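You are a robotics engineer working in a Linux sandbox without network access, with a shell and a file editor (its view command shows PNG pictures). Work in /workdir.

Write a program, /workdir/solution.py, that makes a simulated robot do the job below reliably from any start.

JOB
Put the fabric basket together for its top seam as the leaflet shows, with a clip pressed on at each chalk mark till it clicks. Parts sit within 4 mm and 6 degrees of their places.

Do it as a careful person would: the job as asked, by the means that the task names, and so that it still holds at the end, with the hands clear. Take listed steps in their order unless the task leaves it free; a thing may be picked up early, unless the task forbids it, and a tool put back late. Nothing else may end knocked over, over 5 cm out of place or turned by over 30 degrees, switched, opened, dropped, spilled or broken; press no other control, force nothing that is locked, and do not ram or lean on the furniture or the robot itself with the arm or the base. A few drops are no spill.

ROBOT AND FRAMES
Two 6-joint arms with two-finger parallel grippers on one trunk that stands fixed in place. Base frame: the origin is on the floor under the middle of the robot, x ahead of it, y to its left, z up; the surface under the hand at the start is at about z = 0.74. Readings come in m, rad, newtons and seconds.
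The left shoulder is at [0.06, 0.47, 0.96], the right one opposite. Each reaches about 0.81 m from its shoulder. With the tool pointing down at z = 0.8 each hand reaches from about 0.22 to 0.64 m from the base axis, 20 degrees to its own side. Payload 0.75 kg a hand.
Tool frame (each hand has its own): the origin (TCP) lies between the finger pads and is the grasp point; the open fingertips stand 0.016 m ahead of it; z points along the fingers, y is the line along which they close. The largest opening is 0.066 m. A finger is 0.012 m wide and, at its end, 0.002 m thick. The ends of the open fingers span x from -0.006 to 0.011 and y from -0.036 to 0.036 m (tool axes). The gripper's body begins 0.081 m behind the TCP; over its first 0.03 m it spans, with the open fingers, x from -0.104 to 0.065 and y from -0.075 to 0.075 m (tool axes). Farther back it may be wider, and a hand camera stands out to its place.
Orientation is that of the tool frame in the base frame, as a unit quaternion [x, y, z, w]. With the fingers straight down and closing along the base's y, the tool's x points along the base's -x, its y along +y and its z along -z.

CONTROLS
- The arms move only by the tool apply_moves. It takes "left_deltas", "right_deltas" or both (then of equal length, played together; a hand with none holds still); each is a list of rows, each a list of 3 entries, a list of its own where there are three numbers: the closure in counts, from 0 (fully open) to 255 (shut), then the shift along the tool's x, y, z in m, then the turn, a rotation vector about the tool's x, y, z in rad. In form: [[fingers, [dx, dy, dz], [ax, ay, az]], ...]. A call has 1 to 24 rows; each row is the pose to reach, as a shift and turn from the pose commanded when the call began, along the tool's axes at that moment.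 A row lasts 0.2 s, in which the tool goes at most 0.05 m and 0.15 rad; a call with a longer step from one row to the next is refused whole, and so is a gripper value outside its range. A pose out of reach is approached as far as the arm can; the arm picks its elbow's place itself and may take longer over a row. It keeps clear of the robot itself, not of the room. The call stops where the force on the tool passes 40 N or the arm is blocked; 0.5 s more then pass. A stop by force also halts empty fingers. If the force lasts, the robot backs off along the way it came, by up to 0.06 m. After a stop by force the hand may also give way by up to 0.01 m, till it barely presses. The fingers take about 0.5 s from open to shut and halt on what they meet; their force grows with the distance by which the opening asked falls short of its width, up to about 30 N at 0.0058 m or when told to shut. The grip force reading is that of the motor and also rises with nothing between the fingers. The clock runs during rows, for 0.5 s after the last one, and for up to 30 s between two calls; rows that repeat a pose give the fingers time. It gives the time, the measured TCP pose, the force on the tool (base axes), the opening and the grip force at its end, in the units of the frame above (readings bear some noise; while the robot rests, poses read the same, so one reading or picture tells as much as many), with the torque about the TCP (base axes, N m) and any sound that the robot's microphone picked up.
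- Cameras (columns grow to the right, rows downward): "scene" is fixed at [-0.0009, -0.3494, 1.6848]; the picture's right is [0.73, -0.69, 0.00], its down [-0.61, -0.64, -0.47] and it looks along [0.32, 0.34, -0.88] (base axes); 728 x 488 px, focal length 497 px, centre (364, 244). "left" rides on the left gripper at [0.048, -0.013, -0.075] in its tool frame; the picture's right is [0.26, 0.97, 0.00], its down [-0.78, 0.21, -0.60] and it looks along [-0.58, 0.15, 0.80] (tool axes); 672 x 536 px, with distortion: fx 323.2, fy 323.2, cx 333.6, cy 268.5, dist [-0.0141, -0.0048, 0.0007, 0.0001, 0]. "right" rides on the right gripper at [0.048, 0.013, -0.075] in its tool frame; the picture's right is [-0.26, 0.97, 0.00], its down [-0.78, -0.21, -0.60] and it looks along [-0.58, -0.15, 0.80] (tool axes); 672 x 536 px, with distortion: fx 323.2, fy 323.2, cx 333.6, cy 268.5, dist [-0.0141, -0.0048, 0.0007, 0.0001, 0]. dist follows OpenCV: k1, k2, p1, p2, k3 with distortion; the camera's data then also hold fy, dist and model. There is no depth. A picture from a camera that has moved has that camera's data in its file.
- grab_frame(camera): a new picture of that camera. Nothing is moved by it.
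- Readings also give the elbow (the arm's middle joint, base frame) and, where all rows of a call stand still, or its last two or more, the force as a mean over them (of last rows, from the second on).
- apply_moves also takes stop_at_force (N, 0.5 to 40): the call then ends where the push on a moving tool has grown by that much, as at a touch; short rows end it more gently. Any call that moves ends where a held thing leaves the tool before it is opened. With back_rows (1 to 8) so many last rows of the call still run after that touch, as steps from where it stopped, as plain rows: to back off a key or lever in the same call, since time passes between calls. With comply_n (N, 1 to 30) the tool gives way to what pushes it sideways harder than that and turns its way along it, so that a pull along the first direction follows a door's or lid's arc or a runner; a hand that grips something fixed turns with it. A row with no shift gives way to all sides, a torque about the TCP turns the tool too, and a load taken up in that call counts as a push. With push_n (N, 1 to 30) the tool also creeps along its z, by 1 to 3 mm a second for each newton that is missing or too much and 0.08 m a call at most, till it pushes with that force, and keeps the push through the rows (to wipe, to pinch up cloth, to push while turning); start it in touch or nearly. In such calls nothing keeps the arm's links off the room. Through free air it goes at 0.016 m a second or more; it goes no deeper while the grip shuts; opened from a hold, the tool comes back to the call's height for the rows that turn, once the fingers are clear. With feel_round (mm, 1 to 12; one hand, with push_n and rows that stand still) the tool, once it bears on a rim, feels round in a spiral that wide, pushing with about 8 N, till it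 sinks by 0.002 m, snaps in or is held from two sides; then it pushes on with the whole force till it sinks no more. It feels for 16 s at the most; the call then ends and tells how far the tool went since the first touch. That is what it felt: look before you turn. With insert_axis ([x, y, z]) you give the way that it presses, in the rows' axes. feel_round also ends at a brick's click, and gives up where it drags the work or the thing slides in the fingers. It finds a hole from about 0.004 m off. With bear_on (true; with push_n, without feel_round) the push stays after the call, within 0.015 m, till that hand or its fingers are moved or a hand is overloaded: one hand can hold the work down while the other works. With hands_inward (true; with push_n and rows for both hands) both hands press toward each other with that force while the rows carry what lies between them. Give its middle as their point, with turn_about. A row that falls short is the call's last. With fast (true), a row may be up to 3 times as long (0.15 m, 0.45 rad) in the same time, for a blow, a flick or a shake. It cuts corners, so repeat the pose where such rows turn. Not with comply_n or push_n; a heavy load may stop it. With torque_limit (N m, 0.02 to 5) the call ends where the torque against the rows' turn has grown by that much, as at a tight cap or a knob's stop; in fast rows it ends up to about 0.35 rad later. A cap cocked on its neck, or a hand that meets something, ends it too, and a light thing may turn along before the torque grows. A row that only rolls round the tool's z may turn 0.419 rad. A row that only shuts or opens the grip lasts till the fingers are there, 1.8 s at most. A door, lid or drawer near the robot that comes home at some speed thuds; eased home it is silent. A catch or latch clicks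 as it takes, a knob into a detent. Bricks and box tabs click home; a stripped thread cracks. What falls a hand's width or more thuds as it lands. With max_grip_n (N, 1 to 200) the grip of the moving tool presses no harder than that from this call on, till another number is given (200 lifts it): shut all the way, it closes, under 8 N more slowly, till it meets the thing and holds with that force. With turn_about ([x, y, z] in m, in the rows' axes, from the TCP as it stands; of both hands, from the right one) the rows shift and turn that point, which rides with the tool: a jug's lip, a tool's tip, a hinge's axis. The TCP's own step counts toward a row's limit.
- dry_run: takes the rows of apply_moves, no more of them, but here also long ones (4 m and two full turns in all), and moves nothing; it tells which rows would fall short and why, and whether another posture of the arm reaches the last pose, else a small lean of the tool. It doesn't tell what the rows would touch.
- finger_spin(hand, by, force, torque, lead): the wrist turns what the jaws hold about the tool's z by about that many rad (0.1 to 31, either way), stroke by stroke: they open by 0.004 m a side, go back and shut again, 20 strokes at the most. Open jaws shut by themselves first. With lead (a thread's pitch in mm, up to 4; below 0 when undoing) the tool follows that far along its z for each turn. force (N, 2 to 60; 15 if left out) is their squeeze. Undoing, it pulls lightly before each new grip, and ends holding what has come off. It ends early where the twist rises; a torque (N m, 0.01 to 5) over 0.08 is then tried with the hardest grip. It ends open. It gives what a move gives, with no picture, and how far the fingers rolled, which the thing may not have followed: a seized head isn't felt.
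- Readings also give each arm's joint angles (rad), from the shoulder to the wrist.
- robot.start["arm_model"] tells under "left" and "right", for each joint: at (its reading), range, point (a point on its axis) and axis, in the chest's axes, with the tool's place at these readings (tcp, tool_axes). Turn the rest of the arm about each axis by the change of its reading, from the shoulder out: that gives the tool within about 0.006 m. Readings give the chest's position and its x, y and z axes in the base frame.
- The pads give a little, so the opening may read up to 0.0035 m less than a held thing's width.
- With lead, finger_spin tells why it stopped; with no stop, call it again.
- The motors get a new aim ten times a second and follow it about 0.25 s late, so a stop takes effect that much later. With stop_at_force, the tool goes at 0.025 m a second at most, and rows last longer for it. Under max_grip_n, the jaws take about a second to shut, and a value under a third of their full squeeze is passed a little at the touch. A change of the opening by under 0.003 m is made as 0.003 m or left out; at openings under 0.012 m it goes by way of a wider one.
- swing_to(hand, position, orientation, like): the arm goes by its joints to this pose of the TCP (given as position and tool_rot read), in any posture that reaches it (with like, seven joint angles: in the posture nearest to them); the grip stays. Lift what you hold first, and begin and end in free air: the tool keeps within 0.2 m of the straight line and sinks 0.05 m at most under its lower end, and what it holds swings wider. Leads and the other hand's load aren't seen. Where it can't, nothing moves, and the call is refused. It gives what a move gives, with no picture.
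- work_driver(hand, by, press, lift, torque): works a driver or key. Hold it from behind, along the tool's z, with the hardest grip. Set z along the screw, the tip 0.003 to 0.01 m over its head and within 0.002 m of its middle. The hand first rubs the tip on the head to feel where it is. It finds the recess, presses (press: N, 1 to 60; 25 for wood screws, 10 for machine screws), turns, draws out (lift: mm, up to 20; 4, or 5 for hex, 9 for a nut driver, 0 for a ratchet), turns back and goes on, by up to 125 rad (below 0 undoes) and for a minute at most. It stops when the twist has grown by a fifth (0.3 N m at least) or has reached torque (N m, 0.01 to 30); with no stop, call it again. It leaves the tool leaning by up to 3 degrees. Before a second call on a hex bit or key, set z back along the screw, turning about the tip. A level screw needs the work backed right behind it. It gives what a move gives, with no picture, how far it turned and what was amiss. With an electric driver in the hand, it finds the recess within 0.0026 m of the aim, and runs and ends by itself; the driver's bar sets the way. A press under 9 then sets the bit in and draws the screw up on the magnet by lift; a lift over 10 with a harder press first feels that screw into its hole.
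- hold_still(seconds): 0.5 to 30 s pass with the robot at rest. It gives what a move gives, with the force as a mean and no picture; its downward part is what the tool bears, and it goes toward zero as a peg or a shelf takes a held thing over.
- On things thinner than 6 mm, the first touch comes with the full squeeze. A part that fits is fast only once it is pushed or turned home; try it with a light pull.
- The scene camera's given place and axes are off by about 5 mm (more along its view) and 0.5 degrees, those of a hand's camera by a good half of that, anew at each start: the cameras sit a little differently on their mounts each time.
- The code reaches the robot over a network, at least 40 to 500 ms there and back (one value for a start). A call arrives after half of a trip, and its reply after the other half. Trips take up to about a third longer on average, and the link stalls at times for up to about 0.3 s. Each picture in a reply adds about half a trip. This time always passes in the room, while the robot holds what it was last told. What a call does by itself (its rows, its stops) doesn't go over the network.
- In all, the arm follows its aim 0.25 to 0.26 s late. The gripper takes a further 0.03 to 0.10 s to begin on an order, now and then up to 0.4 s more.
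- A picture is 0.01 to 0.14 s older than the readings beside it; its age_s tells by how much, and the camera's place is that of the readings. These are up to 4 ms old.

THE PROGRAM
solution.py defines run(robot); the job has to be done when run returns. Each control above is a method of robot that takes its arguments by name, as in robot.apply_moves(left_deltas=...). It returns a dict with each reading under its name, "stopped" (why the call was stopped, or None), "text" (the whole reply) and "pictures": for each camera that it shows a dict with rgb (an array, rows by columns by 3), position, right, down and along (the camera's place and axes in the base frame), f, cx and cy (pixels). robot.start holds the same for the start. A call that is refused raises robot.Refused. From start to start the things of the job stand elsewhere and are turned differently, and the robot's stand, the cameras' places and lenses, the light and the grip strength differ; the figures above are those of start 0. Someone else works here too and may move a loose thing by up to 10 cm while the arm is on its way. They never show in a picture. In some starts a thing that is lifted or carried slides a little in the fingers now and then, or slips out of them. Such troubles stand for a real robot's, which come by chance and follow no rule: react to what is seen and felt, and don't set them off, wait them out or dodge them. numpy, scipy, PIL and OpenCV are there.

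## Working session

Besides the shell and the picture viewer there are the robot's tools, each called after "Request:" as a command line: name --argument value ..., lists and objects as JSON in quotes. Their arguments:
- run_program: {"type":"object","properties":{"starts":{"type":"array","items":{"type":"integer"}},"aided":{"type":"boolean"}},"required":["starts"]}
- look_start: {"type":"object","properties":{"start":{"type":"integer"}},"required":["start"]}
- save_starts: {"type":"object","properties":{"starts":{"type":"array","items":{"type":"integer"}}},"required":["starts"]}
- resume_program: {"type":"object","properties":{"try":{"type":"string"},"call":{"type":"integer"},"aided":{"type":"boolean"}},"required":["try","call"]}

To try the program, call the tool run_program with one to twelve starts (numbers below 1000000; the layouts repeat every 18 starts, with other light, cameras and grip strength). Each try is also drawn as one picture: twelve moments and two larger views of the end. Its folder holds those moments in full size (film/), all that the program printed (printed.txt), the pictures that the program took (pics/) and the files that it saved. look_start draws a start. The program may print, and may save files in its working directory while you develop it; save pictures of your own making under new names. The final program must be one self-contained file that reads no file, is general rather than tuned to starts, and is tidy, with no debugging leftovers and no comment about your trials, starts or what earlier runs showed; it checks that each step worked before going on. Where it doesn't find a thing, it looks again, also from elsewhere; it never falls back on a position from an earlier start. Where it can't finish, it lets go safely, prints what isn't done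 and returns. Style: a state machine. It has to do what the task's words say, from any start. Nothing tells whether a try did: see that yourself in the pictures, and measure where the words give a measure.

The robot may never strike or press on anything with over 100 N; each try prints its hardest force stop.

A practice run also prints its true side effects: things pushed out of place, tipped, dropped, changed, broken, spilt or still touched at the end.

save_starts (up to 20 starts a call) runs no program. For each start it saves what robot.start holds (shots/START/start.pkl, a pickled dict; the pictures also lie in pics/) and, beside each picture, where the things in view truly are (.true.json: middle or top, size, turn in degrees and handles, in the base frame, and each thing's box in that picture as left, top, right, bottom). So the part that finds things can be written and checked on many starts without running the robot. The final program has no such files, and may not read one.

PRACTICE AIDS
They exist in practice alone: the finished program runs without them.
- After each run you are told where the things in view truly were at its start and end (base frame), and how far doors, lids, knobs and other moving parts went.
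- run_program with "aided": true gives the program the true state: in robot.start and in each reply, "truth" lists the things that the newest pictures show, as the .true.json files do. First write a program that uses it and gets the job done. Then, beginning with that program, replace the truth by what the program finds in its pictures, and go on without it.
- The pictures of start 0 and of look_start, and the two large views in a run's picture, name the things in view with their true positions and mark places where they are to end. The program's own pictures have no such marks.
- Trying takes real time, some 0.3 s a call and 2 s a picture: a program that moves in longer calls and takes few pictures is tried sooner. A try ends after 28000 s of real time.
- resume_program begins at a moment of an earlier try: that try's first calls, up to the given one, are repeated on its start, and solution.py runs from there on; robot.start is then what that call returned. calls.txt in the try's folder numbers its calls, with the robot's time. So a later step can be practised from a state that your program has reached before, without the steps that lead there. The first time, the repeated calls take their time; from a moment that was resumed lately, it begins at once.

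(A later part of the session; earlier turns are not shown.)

```bash
cd /workdir; kill -- -$(cat /tmp/bash_jobs.1000/1333df055f6f/pid); pkill -f t78.py; cat src/g_job.py | sed -n 1,460p
```

```text
# ---------------------------------------------------------------- the job

PARKED = {'left': Pose([0.26, 0.42, 1.02], DOWN), 'right': Pose([0.28, -0.40, 1.02], DOWN)}
SHEET_PLAY = (0.002, 0.0004, 0.025, 0.008)
SHEET_TILT = 0.096
CLIP_VIEWS = ((-0.05, -0.2), (-0.07, 0.13), (-0.07, -0.05), (-0.18, -0.1), (-0.17, 0.2), (-0.17, -0.3),
              (0.0, 0.28), (0.06, -0.05), (0.05, -0.3))


class Part:
    """A big thing that is searched by its colour: its model, outer size, level and the least share of a good fit."""

    def __init__(self, name, model, colour, size, level, need):
        self.name, self.model, self.colour, self.size, self.level, self.need = name, model, colour, size, level, need


SHELL_PART = Part('shell', SHELL, 'deep red', (0.19, 0.14, 0.1), TABLE, 0.72)
LINED_PART = Part('shell', LINED, 'stripes', (0.19, 0.14, 0.1), TABLE, 0.6)
BASKET_PART = Part('shell', BASKET, 'deep red', (0.19, 0.14, 0.1), TABLE, 0.6)
LINING_PART = Part('lining', LINING, 'stripes', (0.18, 0.13, 0.096), MAT, 0.72)
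PAD_PART = Part('pad', PAD, 'deep red', (0.167, 0.117, 0.004), MAT, 0.75)
RACK_PART = Part('rack', RACK, 'felt', (0.28, 0.28, 0.008), TABLE, 0.58)


def pinch(point, yaw, tilt):
    """A tool pose on an upright wall that runs along yaw; the camera is ahead and the fingers lean ahead by tilt."""
    return Pose(point, rz(yaw) @ ry(-tilt) @ rz(np.pi) @ DOWN)


def wall_grips(half_x, half_y, z, tilts, ways=(90, -90), from_corner=1.0):
    """Grips on a box's walls, in their middle or at some distance from the corner ahead."""
    walls = zip(rad([0, 180, 90, 270]), (half_x, half_x, half_y, half_y), (half_y, half_y, half_x, half_x))
    return [pinch(rz(a) @ [r, np.sign(b) * max(0, half - from_corner), z], a + b, rad(t))
            for (a, r, half), t, b in product(walls, tilts, rad(ways))]


def upright(pose, level=None):
    return flat(*pose.p[:2], pose.p[2] if level is None else level, pose.yaw)


class Insert:
    """The lining or the pad: its grips, its level at home, and the shell before and after it went in.

    tops are points on it to push on; slack is how far too high they may seem.
    """

    def __init__(self, part, grips, home, before, after, tops, slack):
        self.name, self.part, self.grips, self.home, self.before, self.after = part.name, part, grips, home, before, after
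        self.tops, self.slack = np.array(tops), slack


class Sheet:
    """A stiffener or handle: where it waits in the rack, and its wall and final level in the basket."""

    def __init__(self, name, model, length, height, slot, along, wall, level):
        self.name, self.model, self.length, self.height, self.wall, self.level = name, model, length, height, wall, level
        self.in_rack = flat(slot / 1000, along, 0.008, np.pi / 2)
        self.home = wall.shifted(0, 0, level)
        self.corner = Pose([length / 2, 0, 0])


def inserts():
    lining_grips = wall_grips(0.0873, 0.0623, 0.088, (0, 12, -12, 24, -24, 35), (-90,), 0.033)
    tab_grips = [pinch([0, 0, 0.03], a, rad(t)) for t in (0, 10, -10, 20, -20, 28, -28) for a in (0, np.pi)]
    ways = np.array([[1, 0, 0], [-1, 0, 0], [0, 1, 0], [0, -1, 0]])
    return [Insert(LINING_PART, lining_grips, 0.004, SHELL_PART, LINED_PART, ways * [0.087, 0.062, 0] + 0.096 * UP, 0.0035),
            Insert(PAD_PART, tab_grips, 0.007, LINED_PART, BASKET_PART, ways * [0.045, 0.025, 0] + 0.004 * UP, 0.006)]


def sheets():
    long_walls = [flat(0, s * 0.06525, 0) for s in (1, -1)]
    short_walls = [flat(s * 0.09025, 0, 0, np.pi / 2) for s in (1, -1)]
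    return ([Sheet('long stiffener', LONG_CARD, 0.154, 0.092, x, 0.062, w, 0.004) for x, w in zip(SLOTS[1:], long_walls)]
            + [Sheet('short stiffener', SHORT_CARD, 0.104, 0.058, x, -0.09, w, 0.004) for x, w in zip(SLOTS[1:], short_walls)]
            + [Sheet('handle', HANDLE, 0.104, 0.104, SLOTS[0], y, w, 0.062) for y, w in zip((-0.072, 0.072), short_walls)])


class Scene:
    """What is known of the things on the table, and what is still to be done."""

    def __init__(self):
        self.place = {'shell': flat(0.45, 0.05, TABLE), 'lining': flat(0.5, 0.38, MAT),
                      'pad': flat(0.38, 0.38, MAT), 'rack': flat(0.44, -0.23, TABLE)}
        self.inserts, self.sheets = inserts(), sheets()
        self.seats = [flat(x / 1000, s * 0.0655, RIM - 0.019) for s in (-1, 1) for x in MARKS]
        self.fitted, self.spots, self.arms = [], [], []
        self.surveyed = self.on_bench = False

    @property
    def basket(self):
        return self.inserts[0].before if self.inserts else BASKET_PART

    def fittings(self, basket):
        return [(model, basket * pose) for model, pose in self.fitted]

    def waiting(self):
        return [(sheet.model, self.place['rack'] * sheet.in_rack) for sheet in self.sheets]

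    def obstacles(self, arm, but=None):
        """The things that an arm has to keep clear of, without its load and the clip at the spot `but`."""
        rack, basket = self.place['rack'], self.place['shell']
        things = [(RACK, rack), (MAT_BULK, flat(0.45, 0.38, TABLE)), PLATE]
        if arm.load not in (None, CLIP):
            things.append((STREWN_BULK, rack))
        things += [(HAND_BULK, other.now) for other in self.arms if other is not arm]
        things += self.waiting()[arm.load in (LONG_CARD, SHORT_CARD, HANDLE):]
        things += [(SPOT_BULK, flat(*p[:2], TABLE)) for p in self.spots if p is not but]
        if not self.surveyed:
            return things + [(MAT_BULK, flat(0.45, y, TABLE + 0.01)) for y in (-0.3, 0.05)]
        if arm.load is not BASKET:
            bulks = {HANDLE: HANDLE_BULK, CLIP: CLIP_BULK}
            things += [(BASKET_BULK, basket)] + [(bulks[m], pose) for m, pose in self.fittings(basket) if m in bulks]
        return things + [(SIDE_WALL, flat(*rack.p))]

    def undone(self):
        return [x.name for x in self.inserts + self.sheets] + ['clip'] * len(self.seats)


class Job:
    """The states of the job are the methods that return the name of the next state."""

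    def __init__(self, robot):
        self.scene = Scene()
        self.left, self.right = self.scene.arms = [Arm(robot, side, self.scene) for side in ('left', 'right')]
        self.place = self.scene.place
        self.source = self.target = self.bench = self.planned = self.hold = self.failed = None
        self.setbacks = self.effort = 0
        self.astray, self.skew = False, Pose()

    # ------------------------------------------------------------ finding and grasping

    def locate(self, arm, part, distance=0.25, swing=0, slant=25, hidden=0.0):
        """Fits a standing part where it was last seen; else searches around, also from other sides.

        hidden: the share of its outline that something else may cover.
        """
        guess = upright(self.place[part.name], part.level)
        spread = (0.01, 0.01, 0.004, 0.015, 0.015, 0.06) if len(arm.sightings) > 2 else (0.02, 0.02, 0.015, 0.05, 0.05, 0.1)
        aim, far = guess.p, distance

        def fit_from(pose):
            others = self.scene.fittings(pose) if part is BASKET_PART else []
            others += [(a.load, a.now * a.held) for a in self.scene.arms if a.load]
            return fit_outline(shot, part.model, pose, spread, (25, 12, 5), others)

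        for attempt in range(8):
            shot = arm.look_at(aim * [1, 1, 0] + [0, 0, part.level + part.size[2] / 2], far, swing, slant)
            fit = fit_from(guess)
            if fit.share < part.need or fit.count <= 90:
                starts = [p * flat(0, 0, 0, a) for p in search_box([shot], part.colour, part.size, part.level, aim, 0.22)
                          for a in (0, -0.15, 0.15)]
                period = np.pi / 2 if part is RACK_PART else np.pi
                starts = [flat(*p.p, guess.yaw + wrap(p.yaw - guess.yaw, period)) for p in starts]
                fit = max([fit] + [fit_from(p) for p in starts], key=lambda f: f.share * (f.count > 90))
            log('  locate', part.name, attempt, f'{fit.share:.2f}', fit.count, pp(fit.pose))  #D
            draw(shot, [fit], part.name)  #D
            if fit.share >= part.need * (1 - hidden) and fit.count > 90:
                guess, self.place[part.name] = upright(fit.pose, part.level), upright(fit.pose)
                if far == distance and np.linalg.norm((guess.p - aim)[:2]) < 0.04:
                    return shot, fit.pose
                aim, far = guess.p, distance
            else:
                swing += (50, -100)[attempt % 2]
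                aim, far = guess.p + 0.08 * (attempt > 1) * rz(2.1 * attempt)[0], 0.38
        raise Setback(f'the {part.name} is not found')

    def calibrate(self, arm, part, views):
        """Learns the arm's joint offsets from several views of one part."""
        name = len(arm.sightings)
        for distance, swing, slant in views:
            before = self.place[part.name]
            shot, pose = self.locate(arm, part, distance, swing, slant)
            if pose.apart(before)[0] > (0.012 if len(arm.sightings) > 2 else 0.035):
                name = len(arm.sightings)
            pose = arm.learn(shot, pose, part.level, part.size[2], name)
            self.place[part.name] = upright(pose, part.level)
            log('  learn', pp(pose), np.degrees(arm.offset))  #D

    def grasp(self, arm, model, pose, hold, thickness, rise=0.03):
        """Centres the open hand on a part, closes it gently and checks the opening."""
        arm.arrive(pose * hold, (0, 0, 0), 0.0008, np.diag([0.5, 1, 0.45]) @ (pose * hold).R.T, rise, 4)
        self.source = arm.goal
        arm.close_on(thickness)
        arm.load, arm.held = model, arm.now.inv() * pose
        log('  grasp', pv(hold), pv(arm.held * hold), arm.gap)  #D
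        if not max(0.0006, thickness - 0.0035) < arm.gap < thickness + 0.002:
            arm.fingers(0.035)
            raise Setback('the grip has missed')

    def pick_up(self, arm, part, pose, hold, thickness):
        """Goes over a big part, looks whether it still stands there and lifts it."""
        arm.fingers(0.036)
        arm.travel(arm.raised(pose * hold, (pose * hold).p[2] + 0.055))
        shot = arm.look()
        fit = fit_outline(shot, part.model, pose, (0.003, 0.003, 0.002, 0.008, 0.008, 0.02), (12, 5), pivot=hold.p)
        log('  before', f'{fit.share:.2f}', fit.count, pv(pose.inv() * fit.pose))  #D
        draw(shot, [fit], 'before')  #D
        if fit.share < 0.66:
            raise Setback(f'the {part.name} is no longer there')
        self.grasp(arm, part.model, upright(fit.pose).shifted(fit.pose(hold.p) - upright(fit.pose)(hold.p)), hold, thickness)
        arm.rise(0.03)

    def see_held(self, arm, shot, play, plain=True):
        """Refits the held part, and tells by how much it has swung in the fingers.

        play: how far it may have slid along and across the pads, turned between them and leant against them.
        plain: the part has to be plain to see; in other pictures a weak fit is passed over.
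        """
        others = [(self.scene.basket.model, self.place['shell'])] * (arm.load is not BASKET)

        def fit_with(wider, swing, reaches):
            spread = np.array([wider * play[0], play[1], wider * play[0], play[3], wider * play[2], play[3]])
            axes = arm.held.R.T ** 2
            return fit_outline(shot, arm.load, arm.now * Pose([0, 0, 0], ry(swing)) * arm.held,
                               np.r_[axes @ spread[:3], axes @ spread[3:]], reaches, others, pivot=arm.held.inv().p)

        fit = fit_with(1, 0, (14, 6))
        if fit.share < 0.72:
            wide = max((fit_with(3, swing, (30, 12, 5)) for swing in np.arange(-4, 5) * 0.09), key=lambda f: f.merit(0.5))
            fit = wide if wide.share > 0.75 and wide.merit(0.5) > fit.merit(0.5) + 10 else fit
        log('  in hand', f'{fit.share:.2f}', fit.count, pv((arm.now * arm.held).inv() * fit.pose))  #D
        draw(shot, [fit, Fit(self.place['shell'])], 'held')  #D
        if not plain and fit.share < 0.75:
            return 0.0
        if fit.share < 0.62:
            raise Setback('the part does not hang in the hand as it should')
        swing = fit.pose.apart(arm.now * arm.held)[1]
        arm.held = arm.now.inv() * fit.pose
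        return swing

    def basket_in(self, shot, arm):
        """Refits the basket in a picture from close above it."""
        before = upright(self.place['shell'], TABLE)
        others = self.scene.fittings(before) + ([(arm.load, arm.now * arm.held)] if arm.load else [])
        fit = max((fit_outline(shot, self.scene.basket.model, before, (far, far, 0.002, 0.008, 0.008, 5 * far), reaches, others)
                   for far, reaches in ((0.0015, (4,)), (0.004, (10, 5)), (0.01, (26, 12, 5)))), key=Fit.merit)
        log('  basket', f'{fit.share:.2f}', fit.count, pv(before.inv() * fit.pose))  #D
        draw(shot, [fit], 'basket')  #D
        if fit.share < 0.4 or fit.count < 15:
            raise Astray('the basket is not where it was')
        self.place['shell'] = fit.pose
        return fit

    def let_sink(self, arm):
        """Lets go of a part that slides home by itself, and feels that it has left the fingers."""
        load, held = arm.load, arm.held
        arm.fingers(AJAR)
        arm.fingers(0)
        if arm.gap > 0.0006:
            arm.load, arm.held = load, held
            raise Blocked('it does not sink in')
        arm.fingers(AJAR)

    def withdraw(self, arm):
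        arm.rise(0.05, 0.015)
        arm.fingers(OPEN)

    def park(self, arm):
        if arm.goal.apart(PARKED[arm.side])[0] > 0.02:
            arm.travel(PARKED[arm.side])

    def next_step(self):
        scene, self.setbacks, self.effort, self.failed = self.scene, 0, 0, None
        if scene.inserts:
            return 'take_insert'
        if not scene.on_bench:
            return 'find_clips'
        return 'take_sheet' if scene.sheets else 'take_clip' if scene.seats else 'finish'

    # ------------------------------------------------------------ states: lining and pad

    def survey(self):
        """Each arm learns its offsets; skew is what then remains between the right arm's view and the left one's."""
        self.park(self.left)
        self.calibrate(self.right, RACK_PART, ((0.33, -30, 25), (0.3, 50, 30), (0.3, -90, 25), (0.26, -10, 45)))
        by_right = upright(self.locate(self.right, SHELL_PART, 0.3)[1], TABLE)
        self.park(self.right)
        self.calibrate(self.left, SHELL_PART, ((0.3, 0, 30), (0.27, 60, 25), (0.27, -50, 25), (0.24, 20, 45)))
        if (np.array(self.place['shell'].apart(by_right)) < [0.035, 0.1]).all():
            self.skew = self.place['shell'] * by_right.inv()
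        self.scene.surveyed = True
        return self.next_step()

    def take_insert(self):
        arm, insert, shell = self.left, self.scene.inserts[0], self.place['shell']
        self.park(self.right)
        arm.fingers(OPEN)
        pose = upright(self.locate(arm, insert.part, 0.24)[1])

        def merit(option):
            start, end = pose * option[0], shell * option[1] * option[0]
            room = arm.leeway(start, start.shifted(0, 0, 0.06), end, end.shifted(0, 0, 0.125))
            return min(room, 0.2) - 0.003 * slope(start) + abs(option[0].p[1]) - 10 * (room < 0)

        hold, self.target = max(((h, f) for h in insert.grips for f in FLIPS), key=merit)
        self.pick_up(arm, insert.part, pose, hold, 0.0025 if insert.part is LINING_PART else 0.004)
        return 'put_insert'

    def lowest(self, tool, heights):
        """The first of some heights at which the fingers, shut or ajar, stay clear of the basket's walls."""
        walls = [(SHELL_BULK, self.place['shell'])]
        return next((z for z in heights if all(clearance(tool(z), gap, walls) > 0.003 for gap in (0.003, AJAR))), heights[-1])

    def over_shell(self, height, corner=np.zeros(3), inset=0.0, lean=0.0):
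        """The tool pose for the held insert; a corner of it may be set in from the walls, with the rest leaning up from it."""
        sx, sy, _ = np.sign(corner)
        part = Pose(corner + [-sx * inset, -sy * inset, height], turn([-0.14 * sy * lean, 0.1 * sx * lean, 0])) * Pose(-corner)
        return self.place['shell'] * self.target * part * self.left.held.inv()

    def see_mouth(self, shot):
        """Refits the shell under the held lining, starting from places at which more of its rim would show."""
        before, lining = upright(self.place['shell'], TABLE), [(LINING, self.left.now * self.left.held)]
        outward = np.sign(before.inv()(shot.camera.p)) * [1, 1, 0]
        fit = max((fit_outline(shot, MOUTH, before * Pose(far * outward), (0.008, 0.008, 0.002, 0.008, 0.008, 0.03), reaches, lining, before)
                   for far, reaches in ((0, (5,)), (0.004, (12, 5)), (0.008, (30, 12, 5)))), key=Fit.merit)
        log('  mouth', f'{fit.share:.2f}', fit.count, pv(before.inv() * fit.pose))  #D
        draw(shot, [fit], 'basket')  #D
        if fit.share < 0.75 or fit.count < 12:
            raise Astray('the shell is not where it was')
        self.place['shell'] = fit.pose

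    def put_insert(self):
        """Lines the part up over the shell, by the hand's camera."""
        arm, lining = self.left, self.scene.inserts[0].part is LINING_PART
        aside = (self.place['shell'] * self.target).R @ (np.sign((arm.held.inv() * arm.mount).p) * [-0.012, -0.012, 0])
        arm.travel(self.over_shell(0.125).shifted(aside * lining), 0.025)
        shot = arm.look()
        self.see_held(arm, shot, (0.002, 0.0006, 0.02, 0.015))
        if lining:
            self.see_mouth(shot)
        for _ in range(4):
            arm.arrive(self.over_shell(0.109), arm.held.p)
            shot = arm.look()
            if lining:
                self.see_held(arm, shot, (0.001, 0.0004, 0.01, 0.01), False)
                self.see_mouth(shot)
            else:
                self.basket_in(shot, arm)
            miss = (self.place['shell'] * self.target).inv() * arm.now * arm.held
            log('   miss', pv(miss), (self.place['shell'] * self.target).R @ miss.p * 1000)  #D
            tell('shell', 'lining', 'pad')  #D
            if np.abs(miss.p[:2]).max() < (0.0015 if lining else 0.0025) and miss.apart(Pose())[1] < 0.014:
                break
        return 'lower_lining' if lining else 'lower_pad'

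    def lower_lining(self):
        """Once it is in the shell's mouth, the lining is held loosely, so that it can't jam."""
        arm = self.left
        arm.sink(self.over_shell(0.087))
        arm.sink(self.over_shell(0.072), step=0.003)
        arm.squeeze(2)
        with suppress(Blocked):
            arm.sink(self.over_shell(self.lowest(self.over_shell, np.arange(0.006, 0.1, 0.001))), step=0.005, stop_at_force=14)
        arm.fingers(AJAR)
        self.withdraw(arm)
        return 'check_insert'

    def lower_pad(self):
        """The pad goes in by one corner, which slides up to the walls; then it is set level and lowered."""
        arm = self.left
        corner = max((np.array([x, y, 0]) for x, y in product((-0.0835, 0.0835), (-0.0585, 0.0585))),
                     key=lambda c: arm.leeway(self.over_shell(0.106, c, 0.004, 1)))
        arm.sink(self.over_shell(0.107, corner, 0.004, 1), self.over_shell(0.091, corner, 0.004, 1), step=0.003)
        arm.sink(self.over_shell(0.09, corner, -0.0045, 1), self.over_shell(0.087, corner, -0.0045), self.over_shell(0.077), step=0.003)
        if self.see_held(arm, arm.look(), (0.002, 0.0006, 0.02, 0.015), False) > rad(4):
            raise Blocked('the pad has caught on the rim')
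        with suppress(Blocked):
            arm.sink(self.over_shell(self.lowest(self.over_shell, np.arange(0.009, 0.1, 0.001))), step=0.005, stop_at_force=14)
        arm.fingers(AJAR)
        arm.line(arm.raised(arm.goal, TABLE + 0.15), step=0.015)
        arm.fingers(OPEN)
        return 'check_insert'

    def tamp(self, arm, pose, home, points):
        """Pushes the highest of some points on a part down to its place at home, with the shut fingers."""
        point = max(points, key=lambda p: pose(p)[2] - home(p)[2])
        obstacles = [(SHELL_BULK, self.place['shell']), (SIDE_WALL, flat(*self.place['rack'].p))]
        tools = [pinch(home(point), home.yaw + rad(a), rad(t)) * Pose(-FINGERTIP) for t in (0, 15, -15) for a in (45, 135, 225, 315)]
        tool = max(tools, key=lambda t: min(arm.leeway(t, t.shifted(0, 0, 0.1)) / 50, clearance(t, 0, obstacles) + 0.004, 0.003))
        arm.fingers(0)
        arm.travel(arm.raised(tool, max(tool.p[2] + pose(point)[2] - home(point)[2], TABLE + RIM + 0.016) + 0.02))
        with suppress(Blocked):
            arm.line(tool, step=0.004, stop_at_force=12)
        arm.line(arm.raised(arm.goal, max(arm.goal.p[2] + 0.03, TABLE + 0.15)), step=0.015)
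        arm.fingers(OPEN)

    def check_insert(self):
        arm, insert = self.left, self.scene.inserts[0]
        shot, shell = self.locate(arm, insert.after, 0.24, 40 * (self.setbacks % 3), 15, 0.4)
        home = shell.shifted(0, 0, insert.home)
        fit = max((fit_outline(shot, insert.part.model, home.shifted(0, 0, z), (0.002, 0.002, 0.005, lean, lean, 0.02), reaches,
                               [(insert.before.model, shell)])
                   for z, lean, reaches in [(0, 0.03, (10, 5))] + [(z, 0.1, (24, 10, 5)) for z in np.arange(0.01, 0.1, 0.015)]), key=Fit.merit)
        log('  check', f'{fit.share:.2f}', fit.count, pv(home.inv() * fit.pose))  #D
        draw(shot, [fit], 'check')  #D
        tell('shell', 'lining', 'pad')  #D
        if fit.share < 0.6:
            raise Setback(f'the {insert.name} is not seen in the shell')
        if (fit.pose(insert.tops) - home(insert.tops))[:, 2].max() > insert.slack + 0.0005 * self.setbacks:
            self.tamp(arm, fit.pose, home, insert.tops)
            raise Setback(f'the {insert.name} sat too high')
        self.scene.inserts.pop(0)
        return self.next_step()

    # ------------------------------------------------------------ states: the basket goes beside the rack

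    def choose_bench(self):
        """Picks a place beside the rack from which all sheets are in reach.

        Clips that lie there are moved first, and so are those that a jolt might throw off the rack's front edge.
        """
        rack = self.place['rack']
        xs = np.arange(max(0.42, rack.p[0] - 0.07), 0.515, 0.005)
        benches = [flat(x, rack.p[1] - 0.262, TABLE) for x in xs]

        def in_way(bench):
            return [p for p in self.scene.spots if (np.abs(bench.inv()(p)[:2]) < [0.17, 0.097]).all()]

        def serves(bench):
            return all(self.sheet_plans(sheet, rack * sheet.in_rack, bench, 0.02) for sheet in self.scene.sheets)

        self.bench = next(filter(serves, sorted(benches, key=lambda b: len(in_way(b)) + abs(b.p[0] - 0.45))), benches[0])
        brink = [p for p in self.scene.spots if (np.abs(rack.inv()(p)[:2] + [0.143, 0]) < [0.007, 0.145]).all()]
        blocking = in_way(self.bench) + brink * (self.setbacks == 0 and self.effort < 20)
        log('  bench', pp(self.bench), np.array(blocking) * 1000)  #D
        self.scene.spots.sort(key=lambda p: not any(p is b for b in blocking))
        return 'take_clip' if blocking else 'take_basket'

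    def take_basket(self):
        arm = self.right
        arm.fingers(OPEN)
        basket = upright(self.locate(arm, BASKET_PART, 0.25, slant=40)[1])
        wall = [(SIDE_WALL, flat(*self.place['rack'].p))]

        def merit(option):
            start, end = basket * option[0], self.bench * option[1] * option[0]
            room = arm.leeway(start, start.shifted(0, 0, 0.06), end, end.shifted(0, 0, 0.135))
            return min(room, 0.2) - 0.003 * slope(start) - 10 * (room < 0 or clearance(end, 0.04, wall) < 0.01)

        grips = wall_grips(0.0905, 0.0655, 0.09, (0, 12, -12, 20, -20, 28, -28, 35, -35, 42, -42))
        hold, self.target = max(((h, f) for h in grips for f in FLIPS), key=merit)
        self.pick_up(arm, BASKET_PART, basket, hold, 0.009)
        return 'put_basket'

    def put_basket(self):
        arm, target = self.right, self.bench * self.target
        arm.travel(target.shifted(0, 0, 0.03) * arm.held.inv(), 0.025)
        self.see_held(arm, arm.look(), (0.003, 0.002, 0.05, 0.008), False)
        arm.line(target.shifted(0, 0, -0.002) * arm.held.inv(), step=0.004)
        arm.fingers(0.036)
        self.withdraw(arm)
        self.place['shell'] = upright(target, TABLE) * (HALF_TURN if target.R[0, 0] < 0 else Pose())
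        self.scene.on_bench = True
        self.calibrate(arm, BASKET_PART, ((0.24, 0, 25), (0.22, 80, 25), (0.22, -80, 25)))
        return self.next_step()

    # ------------------------------------------------------------ states: stiffeners and handles
```

```bash
cd /workdir; cat src/g_job.py | sed -n 460,900p
```

```text
    def sheet_plans(self, sheet, pose, basket, leeway):
        """Grips from which the camera sees the sheet's leading corner, each with its way round in the wall; the best first."""
        arm, options = self.right, []
        obstacles = [(SIDE_WALL, flat(*self.place['rack'].p))]
        for tilt, extra in product((0, 10, 20, 28, 35), (0, 0.0008)):
            lead = 0.036 + (0.0018 + extra) * tilt * (sheet.height + 0.085) / 0.177
            along = max(sheet.length / 2 - lead, -0.022 if sheet.model is HANDLE else 0.02 - sheet.length / 2)
            hold = pinch([along, 0, sheet.height - 0.003 - 10 * along ** 2 * (sheet.model is HANDLE)], 0, rad(tilt))
            for start, wall in product((pose, pose * HALF_TURN), (sheet.wall, sheet.wall * HALF_TURN)):
                end = basket * wall * Pose([0, 0, RIM]) * hold
                room = arm.leeway(start * hold, (start * hold).shifted(0, 0, 0.035),
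                                  end.shifted(0, 0, 0.03), end.shifted(0, 0, max(0.02 - sheet.height, sheet.level - RIM)))
                if room > leeway and clearance(end, AJAR, obstacles) > 0:
                    options.append((min(room, 0.18) - (0.003 + extra) * tilt, start, hold, wall))
        return [option[1:] for option in sorted(options, key=lambda option: -option[0])]

    def take_sheet(self):
        arm, sheet = self.right, self.scene.sheets[0]
        arm.fingers(OPEN)
        if self.setbacks:
            self.locate(arm, RACK_PART, 0.3)
        shot = arm.look_at((self.place['rack'] * sheet.in_rack)([0, 0, 0.6 * sheet.height]), 0.23, 20 * (self.setbacks % 3), 35)
        rack = fit_outline(shot, RACK, self.place['rack'], (0.004, 0.004, 0.002, 0.006, 0.006, 0.02), (12, 5), self.scene.waiting())
        log('  rack', f'{rack.share:.2f}', rack.count, pv(self.place['rack'].inv() * rack.pose))  #D
        self.place['rack'] = upright(rack.pose, TABLE)
        slot = rack.pose * sheet.in_rack
        fit = fit_outline(shot, sheet.model, slot, (0.006, 0.001, 0.001, 0.03, 0.005, 0.006), (16, 6),
                          self.scene.waiting()[1:] + [(RACK, rack.pose)], pivot=(0, 0, 0.01))
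        log('  sheet', f'{fit.share:.2f}', fit.count, pv(slot.inv() * fit.pose))  #D
        draw(shot, [rack, fit], 'sheet')  #D
        if rack.share < 0.45 or fit.share < 0.45:
            raise Setback(f'the {sheet.name} is not in its slot')
        pose = upright(slot * Pose(slot.inv()(fit.pose([0, 0, 0.01])) * [1, 0.5, 0]))
        plans = self.sheet_plans(sheet, pose, self.place['shell'], -0.04)
        if not plans:
            raise Blocked(f'the {sheet.name} is out of reach')
        pose, hold, self.target = plans[0]
        arm.fingers(0.03)
        arm.travel(arm.raised(pose * hold, (pose * hold).p[2] + 0.04))
        self.grasp(arm, sheet.model, pose, hold, 0.002)
        got = arm.held.inv()
        arm.held = Pose(got.p * [1, 0, 1], ry(turn_of(got.R @ hold.R.T)[1]) @ hold.R).inv()
        arm.rise(0.035, 0.006)
        log('      lifted', (arm.now.p - arm.goal.p) * 1000, arm.force)  #D
        return 'put_sheet'

    def see_gap(self, shot):
        """Refits the basket to the part of its rim where the held sheet's leading corner goes."""
        arm, sheet = self.right, self.scene.sheets[0]
        spot = self.target([sheet.length / 2 - 0.0006 * slope(arm.held), 0, RIM])
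        fit = match_rim(shot, self.place['shell'], spot, [(arm.load, arm.now * arm.held)])
        log('  gap', f'{fit.share:.2f}', fit.count, self.target.R.T @ (self.place['shell'].inv() * fit.pose).p * 1000)  #D
        draw(shot, [Fit(arm.now * arm.held), fit], 'over')  #D
        if fit.share > 0.6 and fit.count > 12:
            self.place['shell'] = fit.pose

    def over_gap(self, ahead, height, out=0.0, tilt=SHEET_TILT, sway=0.0):
        """The tool pose that has the held sheet's leading corner at a place over its gap, and its far end tilted up."""
        sheet = self.scene.sheets[0]
        out += (0, 0, 0.0008, -0.0008)[self.setbacks % 4]
        corner = Pose([sheet.length / 2 + ahead, out, RIM + height], rz(sway) @ ry(tilt))
        return self.place['shell'] * self.target * corner * sheet.corner.inv() * self.right.held.inv()

    def off_gap(self):
        """How far the held sheet's leading corner lies to the side of where it should."""
        arm, corner = self.right, (self.right.held * self.scene.sheets[0].corner).p
        off = (self.over_gap(0, 0)(corner) - arm.now(corner)) @ (self.place['shell'] * self.target).R
        log('   miss', off * 1000)  #D
        return abs(off[1])

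    def put_sheet(self):
        """Lines the tilted sheet's leading corner up over its gap."""
        arm, sheet = self.right, self.scene.sheets[0]

        def arrive(*where):
            across = np.diag([0.3, 1, 0.3]) @ (self.place['shell'] * self.target).R.T
            arm.arrive(self.over_gap(*where), (arm.held * sheet.corner).p, 0.0004, across, 0.018, 4)
            return arm.look()

        arm.travel(self.over_gap(-0.003, 0.02, 0.04 * np.sign(self.target.inv().p[1])), 0.03)
        shot = arm.look()
        self.basket_in(shot, arm)
        self.see_held(arm, shot, SHEET_PLAY)
        shot = arrive(-0.003, 0.007, 0.011)
        self.see_held(arm, shot, SHEET_PLAY, False)
        self.see_gap(shot)
        for _ in range(3):
            self.see_gap(arrive(-0.003, 0.003))
            if self.off_gap() < 0.0006:
                break
        return 'lower_sheet'

    def thread(self, ahead, sway):
        """Lowers the sheet by small steps till its far end is in the gap too; tells whether it has met nothing."""
        arm, sheet = self.right, self.scene.sheets[0]
        arm.line(self.over_gap(ahead, -0.005, sway=sway), step=0.0015)
        for depth in SHEET_TILT * sheet.length + np.array([0.001, 0.004, 0.007, 0.01]):
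            arm.line(self.over_gap(ahead, -depth, sway=sway), step=0.0015)
            log('      step', ahead, sway, (arm.now.p - arm.goal.p) * 1000, arm.force)  #D
            if arm.now.p[2] - arm.goal.p[2] > 0.0012 and arm.force[2] > 5.8:
                return False
        return True

    def lower_sheet(self):
        """The sheet goes in by its leading corner and slides up to the rib there.

        If its far end then meets the rim, it is tried a little to either side. At last it is set level.
        """
        arm, sheet = self.right, self.scene.sheets[0]
        arm.sink(arm.goal.shifted(0, 0, -0.008), step=0.0015)
        threaded = self.thread(0.002, 0) or any(self.thread(0.003, sway) for sway in (0.02, -0.02, 0.04, -0.04))
        shot = arm.look()
        self.see_gap(shot)
        if not threaded or self.see_held(arm, shot, SHEET_PLAY, sheet.model is not HANDLE) > rad(2) or self.off_gap() > 0.003:
            raise Blocked(f'the {sheet.name} has missed its gap')
        depth = self.lowest(lambda d: self.over_gap(0, -d, tilt=0), np.arange(RIM - sheet.level - 0.002, 0, -0.001))
        with suppress(Blocked):
            arm.sink(self.over_gap(0, -0.012 - SHEET_TILT * sheet.length, tilt=0), self.over_gap(0, -depth, tilt=0),
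                     step=0.004, stop_at_force=14)
        if sheet.model is not HANDLE:
            self.let_sink(arm)
        arm.fingers(AJAR)
        self.withdraw(arm)
        return 'check_sheet'

    def check_sheet(self):
        arm, sheet = self.right, self.scene.sheets[0]
        if sheet.model is HANDLE:
            basket = self.place['shell']
            home = basket * sheet.home
            shot = arm.look_at(home([0, 0, 0.05]), 0.22, 0, 45)
            basket = self.basket_in(shot, arm).pose
            home = basket * sheet.home
            fit = max((fit_outline(shot, HANDLE, home.shifted(0, 0, z), (0.002, 0.0005, 0.004, 0.03, 0.05, 0.005), (14, 6),
                                   [(BASKET, basket)], pivot=(0, 0, 0.03)) for z in (0, 0.009, 0.018)), key=Fit.merit)
            log('  check', f'{fit.share:.2f}', fit.count, pv(home.inv() * fit.pose))  #D
            draw(shot, [fit], 'check')  #D
            if fit.share < 0.55:
                raise Setback('the handle is not seen in its place')
            tops = np.array([[-0.02, 0, 0.1], [0.02, 0, 0.1]])
            if (fit.pose(tops) - home(tops))[:, 2].max() > 0.0055 + 0.0005 * self.setbacks:
                self.tamp(arm, fit.pose, home, tops)
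                raise Setback('the handle sat too high')
        else: draw(arm.look(), [], 'after')  #D
        tell('stiff', 'handle', 'shell')  #D
        self.scene.fitted.append((sheet.model, sheet.home))
        self.scene.sheets.pop(0)
        self.scene.spots.clear()
        return self.next_step()

    # ------------------------------------------------------------ states: clips

    def see_clips(self, point, distance, swing):
        """Looks at a part of the table and notes the loose clips there."""
        scene, shot = self.scene, self.right.look_at(point, distance, swing, 15, [PLATE])
        fast = np.array([pose(CLIP_MIDDLE) for model, pose in scene.fittings(self.place['shell']) if model is CLIP] + [[0, 0, 0]])
        for spot in green_spots(shot):
            x, y, _ = self.place['rack'].inv()(spot)
            on_rim = np.linalg.norm(np.cross(fast - shot.camera.p, unit(spot - shot.camera.p)), axis=1).min() < 0.022
            if -0.25 < x < 0.17 and -0.43 < y < 0.4 and not on_rim and shot.sample(shot.free, shot.project(spot[None]))[0]:
                if all(np.linalg.norm(spot - p) > 0.018 for p in scene.spots):
                    scene.spots.append(spot)
        log('  spots', np.round(np.array(scene.spots).reshape(-1, 3)[:, :2] * 1000).tolist())  #D
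        draw(shot, [], 'spots')  #D

    def find_clips(self):
        scene, rack = self.scene, self.place['rack']
        self.park(self.left)
        self.right.fingers(OPEN)
        self.locate(self.right, RACK_PART, 0.3)
        scene.spots.clear()
        for x, y in CLIP_VIEWS:
            self.see_clips(rack([x, y, 0.02]), 0.28, 40 * (self.setbacks % 3))
        if not scene.spots and scene.on_bench:
            raise Setback('no loose clip is found')
        scene.spots.sort(key=lambda p: np.linalg.norm(p - self.place['shell'].p))
        return 'take_clip' if scene.on_bench else 'choose_bench'

    def way_to(self, tool, obstacles, spare=0.0):
        """The pose, set off or leant to a side if need be, from which the fingers can close on a clip; none without room."""
        if abs(tool.R[2, 1]) > 0.2 or slope(tool) > 56 or self.right.leeway(tool, tool.shifted(0, 0, 0.03)) < 0.03:
            return None
        ways = (tool * Pose(FINGERTIP + [0, y, 0], rx(lean)) * Pose(-FINGERTIP)
                for lean in (0, 0.2, -0.2)[:3 if spare < 0 else 1] for y in (0, 0.003, -0.003))
        return next((way for way in ways if clearance(way, AJAR, obstacles) > spare and self.right.leeway(way) > 0), None)

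    def seat_for(self, hold, obstacles, spare):
        """The next seat, the way round that suits a grip best; none for a grip that can't press the clip on."""
        if abs(hold.R[1, 1]) < 0.9 or slope(hold) > 28 or not self.scene.on_bench:
            return None
        seats = [self.scene.seats[0] * flip for flip in FLIPS]
        tools = [self.place['shell'] * seat * hold for seat in seats]
        merits = [min(self.right.leeway(tool, tool.shifted(0, 0, 0.045)) / 10, clearance(tool, AJAR, obstacles) - spare) for tool in tools]
        return seats[np.argmax(merits)] if max(merits) > 0 else None

    def free_places(self, near):
        """Places on the table and the rack where a clip can be put down, the best first."""
        rack, basket = self.place['rack'], self.place['shell']
        table = [(x, y, 0) for x in np.arange(-0.15, 0.06, 0.025) for y in (0.19, 0.22, 0.25, -0.185, -0.22, -0.26, -0.3)]
        lanes = [(x, y, z) for x, z in ((-0.18, 0), (-0.078, 0.008), (-0.02, 0.008)) for y in np.arange(-0.1, 0.13, 0.02)]
        places = [p for p in rack(table + lanes) if all(np.linalg.norm((p - q)[:2]) > 0.04 for q in self.scene.spots if q is not near)
                  and all((np.abs(b.inv()(p)[:2]) > [0.18, 0.11]).any() for b in (basket, self.bench))]
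        return sorted(places, key=lambda p: np.linalg.norm((p - near)[:2]) + 20 * (p[2] - TABLE) + 3 * max(0, rack.p[0] - 0.12 - p[0]))

    def rest_for(self, hold, stage, obstacles, near):
        """A pose in which a clip in this grip can be put down, and from which it can be taken on."""
        attitude, leeway = ATTITUDES[STAGES[stage][0]], self.right.leeway
        flips = [flip for flip in FLIPS if can_rest(attitude * flip, hold)]
        for place in self.free_places(near)[:25] if flips else ():
            poses = [flat(*place, yaw) * attitude for yaw in rad(np.arange(0, 360, 15))]
            options = [(pose * flip, pose * grip) for pose, flip in product(poses, flips) if self.way_to(pose * flip * hold, obstacles)
                       for grip in onward_grips(stage)]
            for pose, onward in sorted(options, key=lambda option: -leeway(option[0] * hold, option[1])):
                if leeway(pose * hold, onward) > 0.1 and self.way_to(onward, obstacles):
                    return pose
        return None

    def clip_plan(self, pose, spot):
        """The grip that brings a loose clip nearest to being pressed on, and the pose from which the fingers close.

        A tight grip is put up with if it saves a stage, and the more readily once a clip has been put down.
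        """
        arm, obstacles, plans = self.right, self.scene.obstacles(self.right, spot), {}
        for spare in (0, -0.003):
            ways = [(hold, self.way_to(pose * hold, obstacles, spare)) for hold in CLIP_GRIPS]
            plans[spare] = sorted(((hold, pose.inv() * way) for hold, way in ways if way), key=lambda plan: (
                max(slope(pose * plan[0]), slope(plan[0]) - 7) + 100 * max(0, 0.15 - arm.leeway(pose * plan[0]))
                + np.dot([4000, 200], plan[0].apart(plan[1]))))

        def serves(hold, stage, spare):
            if stage < 0:
                return slope(hold) < 21 and self.seat_for(hold, obstacles, 0.003 + 2 * spare)
            return self.rest_for(hold, stage, obstacles, spot)

        tight = 500 if self.effort < 4 else 150
        for stage, spare in sorted(product(range(-1, len(STAGES)), plans), key=lambda x: x[0] - tight * x[1]):
            plan = next((p for p in plans[spare] if serves(p[0], stage, spare)), None)
            if plan:
                return plan
        raise Setback('there is no room to take this clip')

    def see_clip(self, spot):
        """Looks closely from two sides at the clip near a spot."""
        scene, rack = self.scene, self.place['rack']
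        screens = [(BASKET_BULK, self.place['shell']), PLATE]
        shots = [self.right.look_at(spot, 0.15, swing + 30 * (self.setbacks % 3), 45, screens) for swing in (-40, 40)]
        nearest = [min(green_spots(shot), key=lambda p: np.linalg.norm(p - spot), default=UP) for shot in shots]
        centre = np.mean([spot] + 2 * [p for p in nearest if np.linalg.norm(p - spot) < 0.03], 0)
        clip = match_clip(shots, centre, rack, screens + [(RACK, rack)])
        for shot in shots: draw(shot, [], 'clip')  #D
        log('  clip', clip.attitude, pp(clip.base), f'{clip.share:.2f}', (centre - spot) * 1000)  #D
        if clip.share < 0.6:
            scene.spots.pop()
            raise Setback('there is no clip at this spot')
        spot[:2] = clip.middle[:2]
        scene.spots[:] = [p for p in scene.spots if p is spot or np.linalg.norm(p - spot) > 0.018]
        return clip

    def take_clip(self):
        arm, scene = self.right, self.scene
        if not scene.spots:
            return 'find_clips'
        spot = scene.spots[0]
        scene.spots.append(scene.spots.pop(0))
        arm.fingers(OPEN)
        clip = self.see_clip(spot)
        hold, way = self.clip_plan(clip.pose, spot)
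        log('  grip', pv(way), round(slope(clip.pose * hold)), round(slope(hold)))  #D
        above = (clip.pose * way).shifted(0, 0, 0.028)
        arm.fingers(AJAR)
        arm.travel(above.shifted(0, 0, 0.015))
        arm.arrive(above, FINGERTIP, 0.002, rise=0.015, tries=2)
        shot = arm.look()
        clip = pinpoint_clip(shot, clip, [(RACK, self.place['rack'])])
        log('  before', pp(clip.base), f'{clip.share:.2f}')  #D
        draw(shot, [], 'before')  #D
        if clip.share < 0.55:
            raise Setback('the clip is no longer there')
        width = 0.014 if abs(hold.R[0, 1]) > 0.9 else 0.012 if slope(hold) < 21 else 0.016
        self.grasp(arm, CLIP, clip.pose, way, width, 0.022)
        self.hold = hold * Pose((arm.held * hold).inv().p * [1, 0, 1])
        self.planned, arm.held = hold, self.hold.inv()
        scene.spots.pop()
        arm.rise(0.028, 0.006)
        return 'press_clip'

    def rest_clip(self):
        """Puts the clip down to grip it anew; at worst where it lay."""
        arm, obstacles = self.right, self.scene.obstacles(self.right)
        rests = (self.rest_for(self.planned, stage, obstacles, self.source.p) for stage in range(len(STAGES)))
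        target = next(filter(None, rests), self.source * arm.held)
        log('  rest', pp(target), round(slope(target * arm.held.inv())))  #D
        arm.travel(target.shifted(0, 0, 0.025) * arm.held.inv())
        self.note_fall(CLIP, target)
        arm.arrive(target.shifted(0, 0, 0.005) * arm.held.inv(), arm.held.p, 0.0015)
        arm.line(target.shifted(0, 0, -0.0005) * arm.held.inv(), step=0.0015)
        log('      down', (arm.now.p - arm.goal.p) * 1000, arm.force)  #D
        arm.fingers(0.032)
        if self.effort > 15:
            self.scene.spots.append(self.scene.spots.pop(0))
        arm.rise(0.035, 0.006)
        return 'take_clip' if self.scene.on_bench else 'choose_bench'

    def press_clip(self):
        """Lines the clip up over its mark and presses till it clicks; a grip that doesn't serve is changed first."""
        arm, scene = self.right, self.scene
        seat = self.seat_for(arm.held.inv(), scene.obstacles(arm), -0.006)
        if not seat or self.failed == 'press_clip' and self.setbacks % 2 == 0:
            self.failed = None
            return 'rest_clip'

        def tool(height):
            return (self.place['shell'] * seat).shifted(0, 0, height) * arm.held.inv()

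        arm.travel(tool(0.043))
        for _ in range(5):
            shot = arm.look()
            fit = held_clip(shot, arm.now, self.hold.inv())
            log('  in hand', f'{fit.share:.2f}', fit.count, pv(self.hold * arm.now.inv() * fit.pose), 'tilt', round(np.degrees(fit.pose.tilt)), true_clip(fit.pose))  #D
            if fit.share < 0.5:
                draw(shot, [fit], 'lost')  #D
                raise Setback('the clip does not sit in the hand as it should')
            arm.held = arm.now.inv() * fit.pose
            basket = self.basket_in(shot, arm)
            draw(shot, [fit, basket], 'over')  #D
            miss = (self.place['shell'] * seat).inv() * arm.now * arm.held
            log('   miss', pv(miss))  #D
            if (np.abs(miss.p - [0, 0, 0.023]) < [0.0013, 0.001, 0.003]).all() and miss.apart(Pose())[1] < 0.04:
                break
            if miss.tilt > 0.25:
                return 'rest_clip'
            arm.arrive(tool(0.023), arm.held.p, 0.0008)
        else:
            raise Setback('the clip does not come over its mark')
        arm.heard = ''
        arm.sink(tool(0.012), step=0.003)
        arm.line(tool(-0.001), step=0.003)
        log('      down', (arm.now.p - arm.goal.p) * 1000, arm.force)  #D
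        for force in (14, 21, 27):
            arm.press(0.6 * force, 0.85 * force, force, force)
            log('      press', force, (arm.now.p - arm.goal.p) * 1000, arm.force, arm.heard)  #D
            if 'snap' in arm.heard:
                break
        arm.press(0.5 * force, 0.2 * force, 0)
        if 'snap' not in arm.heard:
            raise Setback('the clip has not clicked')
        scene.fitted.append((CLIP, scene.seats.pop(0)))
        arm.fingers(AJAR)
        arm.rise(0.035)
        return self.next_step()

    # ------------------------------------------------------------ states: setbacks and the end

    def recover(self):
        """Backs off and notes where a lost part fell; then the failed step is tried again, from its pick if need be."""
        for arm in self.scene.arms:
            if arm.load and not arm.holding:
                self.note_fall(arm.load, arm.now * arm.held)
            if not arm.holding:
                arm.fingers(max(AJAR, arm.gap))
            if arm.goal.p[2] < 1.0:
                arm.rise(0.03)
        if not any(arm.holding for arm in self.scene.arms) and self.failed in LOST:
            return LOST[self.failed]
        if self.failed == 'put_insert' and not self.astray and self.setbacks % 2 == 0:
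            self.put_back(self.left)
            return 'take_insert'
        self.failed = AGAIN.get(self.failed, self.failed)
        return 'find_basket' if self.failed in NEEDS_BASKET and (self.astray or self.setbacks % 3 == 0) else self.failed

    def put_back(self, arm):
        """Sets the load down where it was gripped."""
        arm.travel(arm.raised(self.source, self.source.p[2] + 0.04))
        with suppress(Blocked):
            arm.line(self.source, step=0.004, stop_at_force=12)
        arm.fingers(max(AJAR, arm.gap))
        self.withdraw(arm)

    def note_fall(self, model, pose):
        if model is CLIP:
            self.scene.spots.insert(0, np.r_[pose(CLIP_MIDDLE)[:2], TABLE + 0.021])
        for part in (LINING_PART, PAD_PART, BASKET_PART):
            if model is part.model:
                self.place[part.name] = upright(pose, part.level)

    def find_basket(self):
        self.park(self.left)
        self.locate(self.right, self.scene.basket, 0.3)
        if self.scene.inserts:
            self.place['shell'] = self.skew * self.place['shell']
            self.park(self.right)
        return self.failed

    def finish(self):
        for arm in self.scene.arms:
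            arm.fingers(OPEN)
            self.park(arm)
        tell('clip', 'shell')  #D

    def give_up(self):
        """Puts back what a hand still holds, and gets the hands clear."""
        print('Not done:', ', '.join(self.scene.undone()) or 'parking the hands')
        for arm in self.scene.arms:
            with suppress(Setback):
                if arm.holding:
                    self.put_back(arm)
            with suppress(Setback):
                arm.fingers(max(AJAR, arm.gap))
                self.withdraw(arm)
                self.park(arm)

    def advance(self, state):
        """Runs a state, and gives the next one."""
        self.effort += 1
        try:
            return getattr(self, state if self.setbacks < 9 and self.effort < 60 else 'give_up')()
        except Setback as trouble:
            print(f'Setback in {state}: {trouble}')
            log(f'SETBACK in {state}: {trouble}')  #D
            self.setbacks, self.astray = self.setbacks + 1, isinstance(trouble, Astray)
            if state not in ('recover', 'find_basket'):
                self.failed = state
            return 'recover'


AGAIN = {'lower_lining': 'put_insert', 'lower_pad': 'put_insert', 'lower_sheet': 'put_sheet'}
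LOST = {'put_insert': 'take_insert', 'lower_lining': 'check_insert', 'lower_pad': 'check_insert', 'put_basket': 'take_basket',
        'put_sheet': 'take_sheet', 'lower_sheet': 'check_sheet', 'rest_clip': 'take_clip',
        'press_clip': 'take_clip'}
NEEDS_BASKET = ('put_insert', 'put_sheet', 'check_sheet', 'press_clip')


def run(robot):
    job, state = Job(robot), 'survey'
    job, state = dev_job(robot)  #D
    while state:
        checkpoint(job, state)  #D
        state = job.advance(state)
```

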